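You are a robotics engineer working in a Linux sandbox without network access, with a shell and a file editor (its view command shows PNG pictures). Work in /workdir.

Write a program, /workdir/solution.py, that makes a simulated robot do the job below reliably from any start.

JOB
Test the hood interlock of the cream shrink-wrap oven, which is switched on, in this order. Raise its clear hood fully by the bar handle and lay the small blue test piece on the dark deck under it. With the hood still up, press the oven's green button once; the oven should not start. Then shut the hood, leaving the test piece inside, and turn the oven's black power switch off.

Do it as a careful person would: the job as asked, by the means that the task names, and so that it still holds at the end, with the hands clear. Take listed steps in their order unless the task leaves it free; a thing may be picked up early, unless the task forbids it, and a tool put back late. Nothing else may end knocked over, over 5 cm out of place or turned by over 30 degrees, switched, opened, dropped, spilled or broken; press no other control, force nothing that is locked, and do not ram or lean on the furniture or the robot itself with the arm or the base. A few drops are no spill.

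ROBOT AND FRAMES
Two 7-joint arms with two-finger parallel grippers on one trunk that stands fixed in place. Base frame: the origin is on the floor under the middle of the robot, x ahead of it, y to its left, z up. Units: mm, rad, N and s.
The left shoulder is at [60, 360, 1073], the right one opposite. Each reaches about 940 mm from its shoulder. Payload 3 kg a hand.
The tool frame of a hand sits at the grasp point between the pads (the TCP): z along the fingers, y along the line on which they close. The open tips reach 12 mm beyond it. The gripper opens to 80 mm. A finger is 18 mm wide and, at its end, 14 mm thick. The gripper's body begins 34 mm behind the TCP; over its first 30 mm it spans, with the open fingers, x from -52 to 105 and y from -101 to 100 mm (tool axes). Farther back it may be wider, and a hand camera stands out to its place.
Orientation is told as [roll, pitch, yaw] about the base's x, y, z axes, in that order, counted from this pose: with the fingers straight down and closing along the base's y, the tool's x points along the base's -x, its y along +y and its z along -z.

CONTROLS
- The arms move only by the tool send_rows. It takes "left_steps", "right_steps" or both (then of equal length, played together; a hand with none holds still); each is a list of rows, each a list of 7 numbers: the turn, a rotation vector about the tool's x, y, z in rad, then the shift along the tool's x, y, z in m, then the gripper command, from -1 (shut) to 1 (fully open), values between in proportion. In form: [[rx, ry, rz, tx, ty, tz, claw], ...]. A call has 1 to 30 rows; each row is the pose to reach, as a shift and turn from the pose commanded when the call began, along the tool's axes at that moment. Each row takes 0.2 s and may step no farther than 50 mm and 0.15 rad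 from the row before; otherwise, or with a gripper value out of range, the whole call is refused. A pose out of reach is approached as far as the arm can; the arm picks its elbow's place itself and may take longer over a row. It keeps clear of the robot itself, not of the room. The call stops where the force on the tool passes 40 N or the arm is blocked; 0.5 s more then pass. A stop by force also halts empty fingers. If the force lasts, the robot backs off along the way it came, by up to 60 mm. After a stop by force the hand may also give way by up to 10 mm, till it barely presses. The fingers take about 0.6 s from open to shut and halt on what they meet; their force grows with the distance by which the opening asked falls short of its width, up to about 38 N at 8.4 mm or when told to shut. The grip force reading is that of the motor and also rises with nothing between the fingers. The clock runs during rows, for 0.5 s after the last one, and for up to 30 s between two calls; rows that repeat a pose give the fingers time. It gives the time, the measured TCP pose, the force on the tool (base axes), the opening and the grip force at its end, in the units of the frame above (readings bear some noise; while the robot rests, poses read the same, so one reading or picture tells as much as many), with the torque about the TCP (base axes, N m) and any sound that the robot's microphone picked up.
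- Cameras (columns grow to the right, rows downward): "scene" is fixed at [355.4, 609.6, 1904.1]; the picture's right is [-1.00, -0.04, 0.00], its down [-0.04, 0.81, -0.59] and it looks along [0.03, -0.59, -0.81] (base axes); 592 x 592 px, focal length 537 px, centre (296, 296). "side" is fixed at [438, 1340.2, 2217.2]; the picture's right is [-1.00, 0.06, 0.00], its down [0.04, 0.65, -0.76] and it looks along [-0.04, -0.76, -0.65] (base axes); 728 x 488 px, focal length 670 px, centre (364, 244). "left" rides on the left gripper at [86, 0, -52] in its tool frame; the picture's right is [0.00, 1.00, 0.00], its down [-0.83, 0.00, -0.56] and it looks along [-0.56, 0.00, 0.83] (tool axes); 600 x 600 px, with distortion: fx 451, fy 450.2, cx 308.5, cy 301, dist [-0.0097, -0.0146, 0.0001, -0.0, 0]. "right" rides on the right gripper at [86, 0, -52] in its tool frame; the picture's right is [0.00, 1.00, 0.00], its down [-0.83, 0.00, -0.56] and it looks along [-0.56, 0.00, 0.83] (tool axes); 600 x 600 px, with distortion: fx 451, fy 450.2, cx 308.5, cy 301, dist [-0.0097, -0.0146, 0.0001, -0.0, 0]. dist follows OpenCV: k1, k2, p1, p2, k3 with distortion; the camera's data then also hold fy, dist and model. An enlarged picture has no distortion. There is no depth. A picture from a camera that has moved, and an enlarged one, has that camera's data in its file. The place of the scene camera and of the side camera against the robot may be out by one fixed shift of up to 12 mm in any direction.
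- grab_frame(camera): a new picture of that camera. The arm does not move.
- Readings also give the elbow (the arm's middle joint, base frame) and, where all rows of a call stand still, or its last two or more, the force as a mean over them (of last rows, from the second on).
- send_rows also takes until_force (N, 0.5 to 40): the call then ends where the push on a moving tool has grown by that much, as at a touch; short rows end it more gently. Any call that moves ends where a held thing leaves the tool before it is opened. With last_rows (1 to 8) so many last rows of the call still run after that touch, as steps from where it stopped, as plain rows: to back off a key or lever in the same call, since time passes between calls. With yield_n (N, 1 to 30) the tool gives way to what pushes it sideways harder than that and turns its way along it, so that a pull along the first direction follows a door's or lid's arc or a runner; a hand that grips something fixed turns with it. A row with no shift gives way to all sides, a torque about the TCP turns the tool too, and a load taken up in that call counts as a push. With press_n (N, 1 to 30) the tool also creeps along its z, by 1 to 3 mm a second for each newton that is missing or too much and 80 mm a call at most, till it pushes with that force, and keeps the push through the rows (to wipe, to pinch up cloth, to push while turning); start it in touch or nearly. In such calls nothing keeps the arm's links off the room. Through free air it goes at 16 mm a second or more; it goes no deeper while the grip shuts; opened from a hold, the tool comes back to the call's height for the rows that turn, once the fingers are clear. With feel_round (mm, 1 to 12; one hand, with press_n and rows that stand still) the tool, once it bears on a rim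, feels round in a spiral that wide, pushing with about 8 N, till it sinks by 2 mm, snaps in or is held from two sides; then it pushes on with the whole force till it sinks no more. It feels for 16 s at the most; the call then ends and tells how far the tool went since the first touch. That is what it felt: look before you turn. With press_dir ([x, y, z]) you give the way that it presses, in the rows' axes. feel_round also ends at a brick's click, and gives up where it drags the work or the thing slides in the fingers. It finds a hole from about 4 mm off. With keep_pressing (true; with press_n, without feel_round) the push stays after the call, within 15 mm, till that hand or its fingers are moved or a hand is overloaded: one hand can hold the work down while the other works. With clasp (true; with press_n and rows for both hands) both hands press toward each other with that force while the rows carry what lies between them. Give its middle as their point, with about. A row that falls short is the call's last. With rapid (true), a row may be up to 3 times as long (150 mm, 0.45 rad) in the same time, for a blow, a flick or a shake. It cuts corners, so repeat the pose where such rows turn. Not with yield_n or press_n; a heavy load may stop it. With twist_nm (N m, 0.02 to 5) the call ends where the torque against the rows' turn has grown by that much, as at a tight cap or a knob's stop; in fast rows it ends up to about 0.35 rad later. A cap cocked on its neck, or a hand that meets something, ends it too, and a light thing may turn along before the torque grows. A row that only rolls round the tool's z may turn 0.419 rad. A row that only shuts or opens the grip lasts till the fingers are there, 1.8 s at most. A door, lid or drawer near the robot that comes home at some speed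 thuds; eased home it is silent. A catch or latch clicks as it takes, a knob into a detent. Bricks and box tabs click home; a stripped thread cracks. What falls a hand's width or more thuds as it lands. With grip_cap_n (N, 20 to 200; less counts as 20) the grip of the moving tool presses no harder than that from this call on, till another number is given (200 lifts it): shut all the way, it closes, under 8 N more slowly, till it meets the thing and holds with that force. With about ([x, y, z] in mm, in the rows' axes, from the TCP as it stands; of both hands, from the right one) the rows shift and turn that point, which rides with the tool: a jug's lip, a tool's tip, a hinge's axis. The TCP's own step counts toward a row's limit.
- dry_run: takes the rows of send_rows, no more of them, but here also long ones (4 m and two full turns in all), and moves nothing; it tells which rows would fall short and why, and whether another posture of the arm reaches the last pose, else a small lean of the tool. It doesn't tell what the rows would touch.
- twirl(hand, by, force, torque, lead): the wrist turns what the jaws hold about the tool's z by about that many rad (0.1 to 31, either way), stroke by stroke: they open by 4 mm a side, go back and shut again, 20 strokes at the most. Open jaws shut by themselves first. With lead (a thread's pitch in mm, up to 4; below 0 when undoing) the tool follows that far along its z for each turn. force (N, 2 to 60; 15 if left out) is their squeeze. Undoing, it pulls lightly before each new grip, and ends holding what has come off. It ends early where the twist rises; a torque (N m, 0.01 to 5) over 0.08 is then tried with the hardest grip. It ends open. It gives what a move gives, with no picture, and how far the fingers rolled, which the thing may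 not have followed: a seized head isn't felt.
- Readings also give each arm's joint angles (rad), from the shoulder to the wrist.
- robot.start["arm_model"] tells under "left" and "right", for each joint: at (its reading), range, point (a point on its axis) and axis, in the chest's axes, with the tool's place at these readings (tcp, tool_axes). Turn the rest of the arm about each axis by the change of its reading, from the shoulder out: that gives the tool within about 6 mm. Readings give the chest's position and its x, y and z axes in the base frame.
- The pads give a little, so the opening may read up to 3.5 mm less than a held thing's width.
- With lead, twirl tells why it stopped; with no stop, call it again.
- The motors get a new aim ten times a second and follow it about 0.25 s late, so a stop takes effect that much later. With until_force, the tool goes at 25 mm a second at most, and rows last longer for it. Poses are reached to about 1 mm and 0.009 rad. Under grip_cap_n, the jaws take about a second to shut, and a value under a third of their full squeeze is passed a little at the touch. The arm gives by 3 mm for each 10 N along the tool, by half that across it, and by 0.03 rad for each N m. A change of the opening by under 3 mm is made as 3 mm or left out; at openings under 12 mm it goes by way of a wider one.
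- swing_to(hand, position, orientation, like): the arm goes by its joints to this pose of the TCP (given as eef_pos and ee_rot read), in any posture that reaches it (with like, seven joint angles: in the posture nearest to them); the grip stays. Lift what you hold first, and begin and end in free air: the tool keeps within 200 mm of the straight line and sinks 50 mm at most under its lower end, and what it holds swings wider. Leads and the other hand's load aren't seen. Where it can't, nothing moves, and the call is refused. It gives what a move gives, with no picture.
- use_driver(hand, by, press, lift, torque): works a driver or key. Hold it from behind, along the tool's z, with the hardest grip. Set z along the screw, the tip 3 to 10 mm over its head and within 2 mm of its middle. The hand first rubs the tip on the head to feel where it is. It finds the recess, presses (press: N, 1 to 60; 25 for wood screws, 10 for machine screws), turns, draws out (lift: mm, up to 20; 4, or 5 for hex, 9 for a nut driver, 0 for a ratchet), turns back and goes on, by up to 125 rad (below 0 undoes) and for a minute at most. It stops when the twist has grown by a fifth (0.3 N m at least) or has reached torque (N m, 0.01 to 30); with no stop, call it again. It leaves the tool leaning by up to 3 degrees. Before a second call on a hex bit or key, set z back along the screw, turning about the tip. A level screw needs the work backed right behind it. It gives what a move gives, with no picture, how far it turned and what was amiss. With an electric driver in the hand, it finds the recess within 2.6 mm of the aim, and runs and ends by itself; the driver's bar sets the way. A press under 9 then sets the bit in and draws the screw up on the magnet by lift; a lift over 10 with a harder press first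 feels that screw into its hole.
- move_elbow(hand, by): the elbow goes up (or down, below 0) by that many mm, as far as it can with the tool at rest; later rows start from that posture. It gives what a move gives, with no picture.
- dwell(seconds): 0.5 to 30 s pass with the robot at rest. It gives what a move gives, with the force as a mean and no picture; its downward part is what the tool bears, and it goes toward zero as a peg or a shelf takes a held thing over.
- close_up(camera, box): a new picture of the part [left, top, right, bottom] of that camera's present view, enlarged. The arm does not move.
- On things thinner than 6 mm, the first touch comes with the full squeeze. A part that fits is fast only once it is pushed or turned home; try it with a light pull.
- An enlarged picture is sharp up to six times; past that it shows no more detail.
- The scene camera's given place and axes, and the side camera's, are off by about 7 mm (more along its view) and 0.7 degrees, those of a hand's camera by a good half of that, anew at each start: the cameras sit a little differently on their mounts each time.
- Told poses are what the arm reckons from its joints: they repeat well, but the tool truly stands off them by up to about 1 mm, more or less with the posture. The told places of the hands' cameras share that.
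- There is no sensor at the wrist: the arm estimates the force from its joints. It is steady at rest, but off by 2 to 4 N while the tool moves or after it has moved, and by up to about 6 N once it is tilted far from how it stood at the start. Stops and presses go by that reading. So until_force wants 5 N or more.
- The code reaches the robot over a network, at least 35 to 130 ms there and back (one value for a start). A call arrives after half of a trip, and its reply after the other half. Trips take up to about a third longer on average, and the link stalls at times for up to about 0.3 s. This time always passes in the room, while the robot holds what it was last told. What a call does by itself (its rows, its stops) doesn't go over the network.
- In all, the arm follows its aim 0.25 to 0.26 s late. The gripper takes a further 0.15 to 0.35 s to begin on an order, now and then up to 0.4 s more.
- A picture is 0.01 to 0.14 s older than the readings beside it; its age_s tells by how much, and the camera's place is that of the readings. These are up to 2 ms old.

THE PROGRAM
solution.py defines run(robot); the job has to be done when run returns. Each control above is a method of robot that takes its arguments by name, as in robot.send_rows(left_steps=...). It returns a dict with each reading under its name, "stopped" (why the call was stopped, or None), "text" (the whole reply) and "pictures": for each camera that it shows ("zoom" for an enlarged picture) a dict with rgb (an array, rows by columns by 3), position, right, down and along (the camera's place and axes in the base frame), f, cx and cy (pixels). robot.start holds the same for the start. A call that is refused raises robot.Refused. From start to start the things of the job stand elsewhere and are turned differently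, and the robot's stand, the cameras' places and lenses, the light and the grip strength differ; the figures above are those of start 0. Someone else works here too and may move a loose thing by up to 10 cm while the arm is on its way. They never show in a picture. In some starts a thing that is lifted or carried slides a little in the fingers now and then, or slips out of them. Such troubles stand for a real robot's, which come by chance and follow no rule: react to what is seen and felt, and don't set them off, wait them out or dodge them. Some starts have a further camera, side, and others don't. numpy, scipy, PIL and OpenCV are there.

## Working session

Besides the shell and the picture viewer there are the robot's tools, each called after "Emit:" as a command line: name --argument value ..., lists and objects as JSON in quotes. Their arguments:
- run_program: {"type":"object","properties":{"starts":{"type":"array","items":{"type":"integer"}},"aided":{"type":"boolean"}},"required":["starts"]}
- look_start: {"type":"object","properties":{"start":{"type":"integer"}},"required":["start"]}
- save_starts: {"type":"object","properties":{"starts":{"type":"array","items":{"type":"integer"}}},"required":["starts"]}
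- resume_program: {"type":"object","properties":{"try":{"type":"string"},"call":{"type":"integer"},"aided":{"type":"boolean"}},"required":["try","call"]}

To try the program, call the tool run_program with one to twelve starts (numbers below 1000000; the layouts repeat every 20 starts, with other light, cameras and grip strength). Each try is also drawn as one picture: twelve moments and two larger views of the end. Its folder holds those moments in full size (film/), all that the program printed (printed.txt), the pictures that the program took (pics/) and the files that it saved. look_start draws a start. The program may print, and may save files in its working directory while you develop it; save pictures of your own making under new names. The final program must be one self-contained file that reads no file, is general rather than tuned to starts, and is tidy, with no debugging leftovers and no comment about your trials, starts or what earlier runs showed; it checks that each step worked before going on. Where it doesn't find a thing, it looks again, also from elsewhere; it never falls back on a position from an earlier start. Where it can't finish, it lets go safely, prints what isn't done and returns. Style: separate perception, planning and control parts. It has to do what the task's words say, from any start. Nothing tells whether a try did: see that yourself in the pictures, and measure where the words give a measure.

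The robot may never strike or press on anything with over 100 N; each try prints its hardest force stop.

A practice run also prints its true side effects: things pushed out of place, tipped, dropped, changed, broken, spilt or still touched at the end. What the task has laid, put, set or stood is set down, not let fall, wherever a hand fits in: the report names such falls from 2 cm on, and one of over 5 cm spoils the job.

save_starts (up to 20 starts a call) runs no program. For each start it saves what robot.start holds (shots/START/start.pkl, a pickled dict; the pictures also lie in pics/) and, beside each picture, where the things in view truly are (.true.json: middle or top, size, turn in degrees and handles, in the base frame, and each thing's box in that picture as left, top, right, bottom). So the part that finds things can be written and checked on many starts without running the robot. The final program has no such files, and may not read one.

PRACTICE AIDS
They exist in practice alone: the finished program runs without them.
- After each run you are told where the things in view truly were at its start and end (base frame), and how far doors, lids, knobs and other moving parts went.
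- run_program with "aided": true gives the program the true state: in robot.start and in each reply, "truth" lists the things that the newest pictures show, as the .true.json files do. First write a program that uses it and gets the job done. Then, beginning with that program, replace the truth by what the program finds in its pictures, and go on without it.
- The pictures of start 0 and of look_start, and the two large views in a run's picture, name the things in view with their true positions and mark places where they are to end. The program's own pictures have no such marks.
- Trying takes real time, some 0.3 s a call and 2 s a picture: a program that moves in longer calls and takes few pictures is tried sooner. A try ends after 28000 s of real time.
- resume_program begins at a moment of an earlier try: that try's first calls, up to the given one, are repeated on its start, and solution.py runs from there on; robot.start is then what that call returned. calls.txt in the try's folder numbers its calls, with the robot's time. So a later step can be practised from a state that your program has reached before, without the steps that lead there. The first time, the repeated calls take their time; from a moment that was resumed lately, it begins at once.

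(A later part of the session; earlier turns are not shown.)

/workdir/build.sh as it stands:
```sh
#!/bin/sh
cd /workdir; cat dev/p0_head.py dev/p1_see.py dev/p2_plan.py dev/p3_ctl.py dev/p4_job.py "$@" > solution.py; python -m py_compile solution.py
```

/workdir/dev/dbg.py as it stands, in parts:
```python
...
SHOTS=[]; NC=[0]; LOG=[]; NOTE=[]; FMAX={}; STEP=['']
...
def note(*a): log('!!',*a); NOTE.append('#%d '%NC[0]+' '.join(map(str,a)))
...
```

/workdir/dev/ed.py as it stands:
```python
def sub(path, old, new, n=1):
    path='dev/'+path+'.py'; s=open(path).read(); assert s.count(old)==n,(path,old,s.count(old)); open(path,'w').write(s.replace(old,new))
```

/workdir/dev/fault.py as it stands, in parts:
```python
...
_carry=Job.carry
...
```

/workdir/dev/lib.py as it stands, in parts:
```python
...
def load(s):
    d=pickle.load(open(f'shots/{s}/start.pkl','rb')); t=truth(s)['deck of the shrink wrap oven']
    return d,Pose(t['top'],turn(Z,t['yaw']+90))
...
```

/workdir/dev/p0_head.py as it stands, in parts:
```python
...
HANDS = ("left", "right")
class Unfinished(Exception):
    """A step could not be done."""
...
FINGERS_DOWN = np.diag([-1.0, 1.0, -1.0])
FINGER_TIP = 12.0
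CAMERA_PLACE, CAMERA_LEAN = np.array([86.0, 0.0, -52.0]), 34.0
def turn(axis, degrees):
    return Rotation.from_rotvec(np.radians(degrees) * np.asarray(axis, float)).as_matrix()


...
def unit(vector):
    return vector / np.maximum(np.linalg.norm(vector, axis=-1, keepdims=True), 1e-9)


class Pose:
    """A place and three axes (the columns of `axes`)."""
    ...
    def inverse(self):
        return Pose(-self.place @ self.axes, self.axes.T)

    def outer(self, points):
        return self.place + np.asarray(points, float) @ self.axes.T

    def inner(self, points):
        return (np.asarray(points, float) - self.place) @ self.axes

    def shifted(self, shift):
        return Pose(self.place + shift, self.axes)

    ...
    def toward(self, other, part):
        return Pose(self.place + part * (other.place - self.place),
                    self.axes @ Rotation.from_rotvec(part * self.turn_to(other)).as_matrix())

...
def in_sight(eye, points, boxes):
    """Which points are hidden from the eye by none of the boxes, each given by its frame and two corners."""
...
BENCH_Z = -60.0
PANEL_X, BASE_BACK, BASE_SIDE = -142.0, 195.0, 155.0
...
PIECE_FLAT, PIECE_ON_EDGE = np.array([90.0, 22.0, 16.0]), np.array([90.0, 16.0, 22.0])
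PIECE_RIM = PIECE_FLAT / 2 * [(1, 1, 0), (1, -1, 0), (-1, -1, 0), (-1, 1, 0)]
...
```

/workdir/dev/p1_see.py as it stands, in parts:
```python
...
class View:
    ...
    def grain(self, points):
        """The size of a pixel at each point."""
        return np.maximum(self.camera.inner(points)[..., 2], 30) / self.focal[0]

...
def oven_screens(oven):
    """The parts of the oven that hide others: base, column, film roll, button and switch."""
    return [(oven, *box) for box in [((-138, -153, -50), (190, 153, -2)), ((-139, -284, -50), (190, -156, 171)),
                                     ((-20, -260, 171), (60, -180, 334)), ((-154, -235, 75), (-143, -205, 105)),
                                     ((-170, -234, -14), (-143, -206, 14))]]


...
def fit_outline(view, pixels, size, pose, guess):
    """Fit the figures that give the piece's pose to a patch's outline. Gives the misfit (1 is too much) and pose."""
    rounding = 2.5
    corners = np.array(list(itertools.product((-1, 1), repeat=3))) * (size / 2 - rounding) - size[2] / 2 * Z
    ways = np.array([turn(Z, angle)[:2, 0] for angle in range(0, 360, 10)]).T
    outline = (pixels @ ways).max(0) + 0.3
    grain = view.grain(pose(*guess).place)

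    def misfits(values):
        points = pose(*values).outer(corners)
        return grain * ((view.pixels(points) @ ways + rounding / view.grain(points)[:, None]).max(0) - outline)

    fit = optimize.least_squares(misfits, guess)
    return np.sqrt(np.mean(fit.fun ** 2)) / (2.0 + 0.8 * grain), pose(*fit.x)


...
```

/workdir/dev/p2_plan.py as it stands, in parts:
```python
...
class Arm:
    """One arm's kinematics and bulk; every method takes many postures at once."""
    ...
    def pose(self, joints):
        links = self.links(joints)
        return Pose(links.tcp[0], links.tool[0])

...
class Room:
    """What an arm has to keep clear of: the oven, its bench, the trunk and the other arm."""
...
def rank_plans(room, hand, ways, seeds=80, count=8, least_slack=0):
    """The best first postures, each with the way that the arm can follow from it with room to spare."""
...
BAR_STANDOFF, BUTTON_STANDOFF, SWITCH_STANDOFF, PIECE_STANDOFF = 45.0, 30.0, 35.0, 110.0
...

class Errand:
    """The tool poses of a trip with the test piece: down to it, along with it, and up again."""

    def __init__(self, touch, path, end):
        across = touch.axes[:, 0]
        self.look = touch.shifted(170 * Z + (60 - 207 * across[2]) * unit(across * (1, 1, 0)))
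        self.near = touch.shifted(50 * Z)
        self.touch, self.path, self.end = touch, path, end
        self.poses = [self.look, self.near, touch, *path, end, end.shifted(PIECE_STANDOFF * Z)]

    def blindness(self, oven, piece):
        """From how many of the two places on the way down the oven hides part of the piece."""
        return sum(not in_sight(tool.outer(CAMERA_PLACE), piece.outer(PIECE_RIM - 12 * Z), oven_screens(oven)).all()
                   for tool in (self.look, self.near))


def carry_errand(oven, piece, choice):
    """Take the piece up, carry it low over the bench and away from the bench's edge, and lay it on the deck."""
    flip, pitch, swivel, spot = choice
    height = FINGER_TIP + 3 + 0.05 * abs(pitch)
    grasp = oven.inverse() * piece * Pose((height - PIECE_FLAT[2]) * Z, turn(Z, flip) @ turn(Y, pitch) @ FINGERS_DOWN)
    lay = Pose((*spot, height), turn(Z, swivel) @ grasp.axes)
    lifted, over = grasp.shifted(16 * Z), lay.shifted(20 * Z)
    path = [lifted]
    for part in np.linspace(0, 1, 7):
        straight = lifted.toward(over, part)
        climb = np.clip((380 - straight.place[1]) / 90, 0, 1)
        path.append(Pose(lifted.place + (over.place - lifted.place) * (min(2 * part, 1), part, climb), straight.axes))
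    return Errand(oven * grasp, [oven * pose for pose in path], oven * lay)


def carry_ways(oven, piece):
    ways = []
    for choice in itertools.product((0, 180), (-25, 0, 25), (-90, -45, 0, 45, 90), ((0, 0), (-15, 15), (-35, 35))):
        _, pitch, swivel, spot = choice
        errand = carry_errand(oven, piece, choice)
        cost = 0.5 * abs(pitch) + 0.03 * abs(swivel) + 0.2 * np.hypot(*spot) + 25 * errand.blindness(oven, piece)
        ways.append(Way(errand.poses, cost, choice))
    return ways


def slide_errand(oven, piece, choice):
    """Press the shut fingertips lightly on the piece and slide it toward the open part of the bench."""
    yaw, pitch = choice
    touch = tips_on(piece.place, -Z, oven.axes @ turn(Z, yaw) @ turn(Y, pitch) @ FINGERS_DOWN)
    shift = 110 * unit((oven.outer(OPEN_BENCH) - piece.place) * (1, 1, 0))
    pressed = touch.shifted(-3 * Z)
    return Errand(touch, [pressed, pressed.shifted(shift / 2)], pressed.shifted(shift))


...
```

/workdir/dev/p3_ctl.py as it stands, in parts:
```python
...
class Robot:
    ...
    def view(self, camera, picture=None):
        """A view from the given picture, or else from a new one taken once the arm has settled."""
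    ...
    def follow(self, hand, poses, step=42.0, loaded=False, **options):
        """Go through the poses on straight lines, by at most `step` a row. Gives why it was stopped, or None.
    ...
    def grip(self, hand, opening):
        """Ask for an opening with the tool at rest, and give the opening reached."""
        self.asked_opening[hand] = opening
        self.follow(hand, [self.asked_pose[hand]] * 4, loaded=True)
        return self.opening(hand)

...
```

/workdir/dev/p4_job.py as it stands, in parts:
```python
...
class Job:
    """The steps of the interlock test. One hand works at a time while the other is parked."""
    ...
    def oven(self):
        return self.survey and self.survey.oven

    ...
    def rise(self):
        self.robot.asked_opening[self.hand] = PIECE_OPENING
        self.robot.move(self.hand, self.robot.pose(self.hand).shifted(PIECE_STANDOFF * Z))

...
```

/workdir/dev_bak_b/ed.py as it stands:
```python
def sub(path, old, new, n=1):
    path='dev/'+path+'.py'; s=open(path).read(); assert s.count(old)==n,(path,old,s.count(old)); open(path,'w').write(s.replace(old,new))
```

```bash
cd /workdir && python - <<'E'
exec(open('dev/ed.py').read())
sub('p1_see','    grain = view.grain(pose(*guess).place)\n','    grain = view.grain(pose(*guess).outer(corners)).mean()\n')
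s=open('dev/p2_plan.py').read()
a=s.index('class Errand:'); b=s.index('def carry_ways(')
new='''class Errand:
    """The tool poses of a trip with the test piece: down to it, along with it, and up again."""

    def __init__(self, piece, touch, path, end):
        across = touch.axes[:, 0] @ piece.axes
        self.look = touch.shifted(piece.axes @ (170 * Z + (60 - 207 * across[2]) * unit(across * (1, 1, 0))))
        self.near = touch.shifted(piece.axes @ (50 * Z))
        self.piece, self.touch, self.path, self.end = piece, touch, path, end
        self.poses = [self.look, self.near, touch, *path, end, end.shifted(PIECE_STANDOFF * Z)]

    def blindness(self, oven):
        """From how many of the two places on the way down the oven hides part of the piece."""
        rim = self.piece.outer(PIECE_RIM - 12 * Z)
        return sum(not in_sight(tool.outer(CAMERA_PLACE), rim, oven_screens(oven)).all()
                   for tool in (self.look, self.near))


def carry_errand(oven, piece, choice):
    """Take the piece up, carry it low over the bench and away from the bench's edge, and lay it on the deck."""
    flip, pitch, swivel, spot = choice
    height = FINGER_TIP + 3 + 0.05 * abs(pitch)
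    hold = Pose((height - PIECE_FLAT[2]) * Z, turn(Z, flip) @ turn(Y, pitch) @ FINGERS_DOWN)
    source = oven.inverse() * piece
    target = Pose((*spot, PIECE_FLAT[2]), turn(Z, source.yaw + swivel))
    lifted, over = source.shifted(16 * Z), target.shifted(20 * Z)
    path = [lifted]
    for part in np.linspace(0, 1, 7):
        straight = lifted.toward(over, part)
        parts = min(2 * part, 1), part, np.clip((380 - straight.place[1]) / 90, 0, 1)
        droop = abs(straight.axes[2, 0]) * PIECE_FLAT[0] / 2
        path.append(Pose(lifted.place + (over.place - lifted.place) * parts + droop * Z, straight.axes))
    return Errand(piece, piece * hold, [oven * pose * hold for pose in path], oven * target * hold)


'''
open('dev/p2_plan.py','w').write(s[:a]+new+s[b:])
sub('p2_plan','errand.blindness(oven, piece)','errand.blindness(oven)',2)
sub('p2_plan','Errand(touch, [','Errand(piece, touch, [',2)
E
cat > dev/fault5.py <<'E'

# ---- fault injection: leave the piece leaning against the base
DROPS=[0]; _carry=Job.carry
def ptruth(self):
    self.robot.view(self.hand); t=[t for t in SHOTS[-1]['truth'] or [] if 'piece' in t['name']]
    return [(self.oven.inner(u['centre']).round().tolist(),round(u['yaw']),u.get('tilt')) for u in t]
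def faulty(self,errand):
    r,h=self.robot,self.hand
    if DROPS[0] in (1,3,5):
        DROPS[0]+=1; ok=_carry(self,errand); note('\nCARRY',self.approaches[-1],ok,ptruth(self)); return ok and DROPS[0]>5
    if DROPS[0]>5: return _carry(self,errand)
    y=[168,0,178,0,188][DROPS[0]]; DROPS[0]+=1
    here=r.pose(h); yaw=(errand.piece.yaw-self.oven.yaw)%180
    axes=turn(Z,90-yaw)@here.axes; z=self.oven.place[2]
    at=lambda yy,zz: Pose(self.oven.outer((-40+6*DROPS[0],yy,zz)),axes)
    r.follow(h,[Pose((*here.place[:2],z+45),here.axes),at(y,45),at(y,20)],25)
    r.grip(h,44); self.rise(); note('\nLEAN',y,ptruth(self)); return False
Job.carry=faulty
for _n in ('press_button','shut_hood','switch_off'): setattr(Job,_n,lambda self:None)
FAILS=[0]; _cd=Job.come_down
def limited(self,*a):
    FAILS[0]+=1
    if FAILS[0]>12: raise Unfinished('giving up')
    return _cd(self,*a)
Job.come_down=limited
E
sh build.sh dev/dbg.py dev/fault5.py
cat > dev/t31.py <<'E'
exec(open('dev/lib.py').read())
PARKED = np.array([0.6, -0.7, -0.7, 1.5, 0.0, 2.0, 0.0])
for s in map(int,sys.argv[1:]):
    try: d,oven=load(s)
    except Exception: d,oven=load(5000+s)
    arms={h:Arm(d,h) for h in HANDS}; room=Room(arms,{'left':np.array(d['left_joint angles']),'right':PARKED},oven,85.)
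    out=[]
    for x,tilt in ((-60,45),(-10,58),(-30,70)):
        axes = turn(Z, -90) @ turn(Y, -tilt); size=PIECE_FLAT
        foot = BASE_SIDE - 2 - axes[1, 0] * min(-BENCH_Z / axes[2, 0], size[0])
        piece=oven * Pose((x, foot, BENCH_Z), axes) * Pose(size * (0.5, 0, 1))
        P=rank_plans(room,'left',carry_ways(oven,piece))
        out.append((round(P[0].slack),P[0].way.choice) if P else None)
    print(s,oven.place,out,flush=True)
E
(OMP_NUM_THREADS=1 python dev/t31.py 0 1 2 3 4 5 6 7 8 9 > /tmp/a.txt 2>&1 &  OMP_NUM_THREADS=1 python dev/t31.py 10 11 12 13 14 15 16 17 18 19 > /tmp/b.txt 2>&1; wait); cat /tmp/a.txt /tmp/b.txt
```

```text
0 [490. -65. 920.] [(43, (180, 0, -45, (0, 0))), (46, (180, 0, -45, (0, 0))), (7, (180, 0, -45, (0, 0)))]
1 [640.  85. 920.] [(51, (180, 0, -45, (0, 0))), (46, (180, 0, -45, (0, 0))), (7, (180, 0, 0, (0, 0)))]
2 [440.  85. 920.] [(21, (180, 0, -45, (0, 0))), (45, (180, 0, -45, (0, 0))), (7, (180, 0, -45, (0, 0)))]
3 [ 640. -115.  920.] [(54, (180, 0, -45, (0, 0))), (46, (180, 0, -45, (0, 0))), (7, (180, 0, -45, (0, 0)))]
4 [490.  35. 920.] [(40, (180, 0, -45, (0, 0))), (46, (180, 0, -45, (0, 0))), (7, (180, 0, -45, (0, 0)))]
5 [540.  35. 920.] [(54, (180, 0, -45, (0, 0))), (46, (180, 0, -45, (0, 0))), (7, (180, 0, -45, (0, 0)))]
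6 [540. -15. 920.] [(54, (180, 0, -45, (0, 0))), (46, (180, 0, -45, (0, 0))), (7, (180, 0, -45, (0, 0)))]
7 [540. -15. 920.] [(54, (180, 0, -45, (0, 0))), (46, (180, 0, -45, (0, 0))), (7, (180, 0, -45, (0, 0)))]
8 [ 640. -115.  920.] [(54, (180, 0, -45, (0, 0))), (46, (180, 0, -45, (0, 0))), (7, (180, 0, -45, (0, 0)))]
9 [746. 230. 920.] [(34, (180, 0, -45, (0, 0))), (46, (180, 0, -45, (0, 0))), (7, (180, 0, -45, (0, 0)))]
10 [540. -15. 920.] [(54, (180, 0, -45, (0, 0))), (46, (180, 0, -45, (0, 0))), (7, (180, 0, -45, (0, 0)))]
11 [490.  35. 920.] [(39, (180, 0, -45, (0, 0))), (46, (180, 0, -45, (0, 0))), (7, (180, 0, -45, (0, 0)))]
12 [640. -15. 920.] [(54, (180, 0, -45, (0, 0))), (46, (180, 0, -45, (0, 0))), (7, (180, 0, 0, (0, 0)))]
13 [490.  35. 920.] [(39, (180, 0, -45, (0, 0))), (46, (180, 0, -45, (0, 0))), (7, (180, 0, -45, (0, 0)))]
14 [640.  85. 920.] [(54, (180, 0, -45, (0, 0))), (46, (180, 0, -45, (0, 0))), (7, (180, 0, 0, (0, 0)))]
15 [540. -15. 920.] [(54, (180, 0, -45, (0, 0))), (46, (180, 0, -45, (0, 0))), (7, (180, 0, -45, (0, 0)))]
16 [640. -15. 920.] [(54, (180, 0, -45, (0, 0))), (46, (180, 0, -45, (0, 0))), (7, (180, 0, 0, (0, 0)))]
17 [690. -65. 920.] [(54, (180, 0, -45, (0, 0))), (46, (180, 0, -45, (0, 0))), (7, (180, 0, 0, (0, 0)))]
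18 [540. -15. 920.] [(54, (180, 0, -45, (0, 0))), (46, (180, 0, -45, (0, 0))), (7, (180, 0, -45, (0, 0)))]
19 [640.  85. 920.] [(53, (180, 0, -45, (0, 0))), (46, (180, 0, -45, (0, 0))), (7, (180, 0, 0, (0, 0)))]
```

Emit:
run_program --starts '[17,5,9]' --aided true

```text
start 17: the program ran to its end; ended at 352 s after 224 calls; force stops 0; side effects: none; picture: runs/037_start17/film.png
truly, at the start (base frame, mm): shrink wrap oven hood middle [696.0, -65.0, 1037.0], turned to -0.0 degrees (shut 0.0, open 85.0); steel test piece middle [647.0, 408.0, 868.0], turned -145.0 degrees; deck of the shrink wrap oven top [690.0, -65.0, 920.0], turned -90.0 degrees; shrink wrap oven wrap button middle [540.0, -285.0, 1010.0], slid to -0.0 (shut 0.0, open 5.0); shrink wrap oven power switch middle [535.0, -285.0, 920.0], turned to 90.0 degrees (shut 0.0, open 90.0); roll of shrink film middle [710.0, -285.0, 1174.0], turned -90.0 degrees
truly, at the end (base frame, mm): shrink wrap oven hood middle [951.0, -65.0, 1094.0], turned to 85.0 degrees (shut 0.0, open 85.0); steel test piece middle [690.0, -66.0, 928.0], turned -94.0 degrees; deck of the shrink wrap oven top [690.0, -65.0, 920.0], turned -90.0 degrees; shrink wrap oven wrap button middle [540.0, -285.0, 1010.0], slid to -0.0 (shut 0.0, open 5.0); shrink wrap oven power switch middle [535.0, -285.0, 920.0], turned to 90.0 degrees (shut 0.0, open 90.0)
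truly, parts that move: shrink wrap oven hood turns from 0 (shut) to 85 (open) degrees: -0 at the start, -0 to 85 on the way, 85 at the end; shrink wrap oven wrap button slides from 0 (shut) to 5 (open) mm: -0 at the start, -0 to -0 on the way, -0 at the end; shrink wrap oven power switch turns from 0 (shut) to 90 (open) degrees: 90 at the start, 90 to 90 on the way, 90 at the end; ink jet date coder power switch turns from 0 (shut) to 90 (open) degrees: 0 at the start, 0 to 0 on the way, 0 at the end
The interlock test is done: the test piece is inside, the hood is shut and the oven is off.
F [3, 7, 6, 3] | #48 
LEAN 168 [([-43.0, 173.0, -17.0], -100, 60)] | #62 lay_piece come_down -> None | #62 lay_piece pick_up -> None | #77 lay_piece come_down -> None | #77 lay_piece pick_up -> None | #92 lay_piece come_down -> None | #92 lay_piece pick_up -> None | #122 
CARRY (0, 25) True [([-3.0, -1.0, 8.0], -179, 0)] | #140 
LEAN 178 [([-11.0, 210.0, -52.0], -95, 0)] | #150 lay_piece come_down -> None | #150 lay_piece pick_up -> None | #161 lay_piece has_room -> False | #161 lay_piece come_down -> None | #161 lay_piece pick_up -> None | #181 
CARRY (180, 0) True [([-2.0, 0.0, 8.0], -96, 0)] | #199 
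LEAN 188 [([-11.0, 202.0, -52.0], -94, 0)] | #217 
CARRY (0, 25) True [([-2.0, -2.0, 8.0], -94, 0)] | #221 stand_clear travel -> False

start 5: the program ran to its end; ended at 320 s after 197 calls; force stops 0; side effects: none; picture: runs/037_start5/film.png
truly, at the start (base frame, mm): shrink wrap oven hood middle [546.0, 35.0, 1037.0], turned to -0.0 degrees (shut 0.0, open 85.0); steel test piece middle [511.0, 353.0, 868.0], turned -129.0 degrees; deck of the shrink wrap oven top [540.0, 35.0, 920.0], turned -90.0 degrees; shrink wrap oven wrap button middle [390.0, -185.0, 1010.0], slid to -0.0 (shut 0.0, open 5.0); shrink wrap oven power switch middle [385.0, -185.0, 920.0], turned to 90.0 degrees (shut 0.0, open 90.0); roll of shrink film middle [560.0, -185.0, 1174.0], turned -90.0 degrees
truly, at the end (base frame, mm): shrink wrap oven hood middle [801.0, 35.0, 1094.0], turned to 85.0 degrees (shut 0.0, open 85.0); steel test piece middle [541.0, 22.0, 928.0], turned -1.0 degrees; deck of the shrink wrap oven top [540.0, 35.0, 920.0], turned -90.0 degrees; shrink wrap oven wrap button middle [390.0, -185.0, 1010.0], slid to -0.0 (shut 0.0, open 5.0); shrink wrap oven power switch middle [385.0, -185.0, 920.0], turned to 90.0 degrees (shut 0.0, open 90.0)
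truly, parts that move: shrink wrap oven hood turns from 0 (shut) to 85 (open) degrees: -0 at the start, -0 to 85 on the way, 85 at the end; shrink wrap oven wrap button slides from 0 (shut) to 5 (open) mm: -0 at the start, -0 to -0 on the way, -0 at the end; shrink wrap oven power switch turns from 0 (shut) to 90 (open) degrees: 90 at the start, 90 to 90 on the way, 90 at the end
The interlock test is done: the test piece is inside, the hood is shut and the oven is off.
F [5, 12, 4, 2] | #45 
LEAN 168 [([-18.0, 246.0, -52.0], 68, 0)] | #65 
CARRY (180, 0) True [([1.0, 2.0, 8.0], 68, 0)] | #69 lay_piece travel -> False | #71 lay_piece travel -> False | #73 lay_piece travel -> False | #76 lay_piece travel -> False | #92 
LEAN 178 [([-28.0, 183.0, -19.0], 83, 90)] | #102 lay_piece come_down -> None | #102 lay_piece pick_up -> None | #135 
CARRY (0, 25) True [([0.0, 1.0, 11.0], 0, 90)] | #153 
LEAN 188 [([-9.0, 194.0, -22.0], 94, 90)] | #174 
CARRY (0, 25) True [([0.0, 1.0, 11.0], -1, 90)]

start 9: the program ran to its end; ended at 318 s after 192 calls; force stops 0; side effects: none; picture: runs/037_start9/film.png
truly, at the start (base frame, mm): shrink wrap oven hood middle [750.0, 234.0, 1037.0], turned to -0.0 degrees (shut 0.0, open 85.0); steel test piece middle [381.0, 532.0, 868.0], turned -156.0 degrees; deck of the shrink wrap oven top [746.0, 230.0, 920.0], turned -45.0 degrees; shrink wrap oven wrap button middle [795.0, -32.0, 1010.0], slid to -0.0 (shut 0.0, open 5.0); shrink wrap oven power switch middle [792.0, -35.0, 920.0], turned to 90.0 degrees (shut 0.0, open 90.0)
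truly, at the end (base frame, mm): shrink wrap oven hood middle [931.0, 415.0, 1094.0], turned to 85.0 degrees (shut 0.0, open 85.0); steel test piece middle [740.0, 237.0, 928.0], turned -151.0 degrees; deck of the shrink wrap oven top [746.0, 230.0, 920.0], turned -45.0 degrees; shrink wrap oven wrap button middle [795.0, -32.0, 1010.0], slid to -0.0 (shut 0.0, open 5.0); shrink wrap oven power switch middle [792.0, -35.0, 920.0], turned to 90.0 degrees (shut 0.0, open 90.0)
truly, parts that move: shrink wrap oven hood turns from 0 (shut) to 85 (open) degrees: -0 at the start, -0 to 85 on the way, 85 at the end; shrink wrap oven wrap button slides from 0 (shut) to 5 (open) mm: -0 at the start, -0 to -0 on the way, -0 at the end; shrink wrap oven power switch turns from 0 (shut) to 90 (open) degrees: 90 at the start, 90 to 90 on the way, 90 at the end; ink jet date coder print button slides from 0 (shut) to 5 (open) mm: -0 at the start, -0 to -0 on the way, -0 at the end; ink jet date coder power switch turns from 0 (shut) to 90 (open) degrees: 0 at the start, 0 to 0 on the way, 0 at the end
The interlock test is done: the test piece is inside, the hood is shut and the oven is off.
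F [2, 9, 11, 3] | #52 
LEAN 168 [([-27.0, 187.0, -24.0], 135, 43)] | #72 
CARRY (180, 0) True [([-3.0, -1.0, 7.0], 90, 0)] | #88 
LEAN 178 [([-22.0, 203.0, -53.0], 131, 0)] | #95 lay_piece has_room -> False | #95 lay_piece come_down -> None | #95 lay_piece pick_up -> None | #113 
CARRY (0, 25) True [([0.0, -1.0, 7.0], 131, 0)] | #131 
LEAN 188 [([-21.0, 197.0, -50.0], -152, 90)] | #146 lay_piece slide_clear -> None | #167 
CARRY (0, 0) True [([-3.0, 1.0, 10.0], -152, 90)]
```

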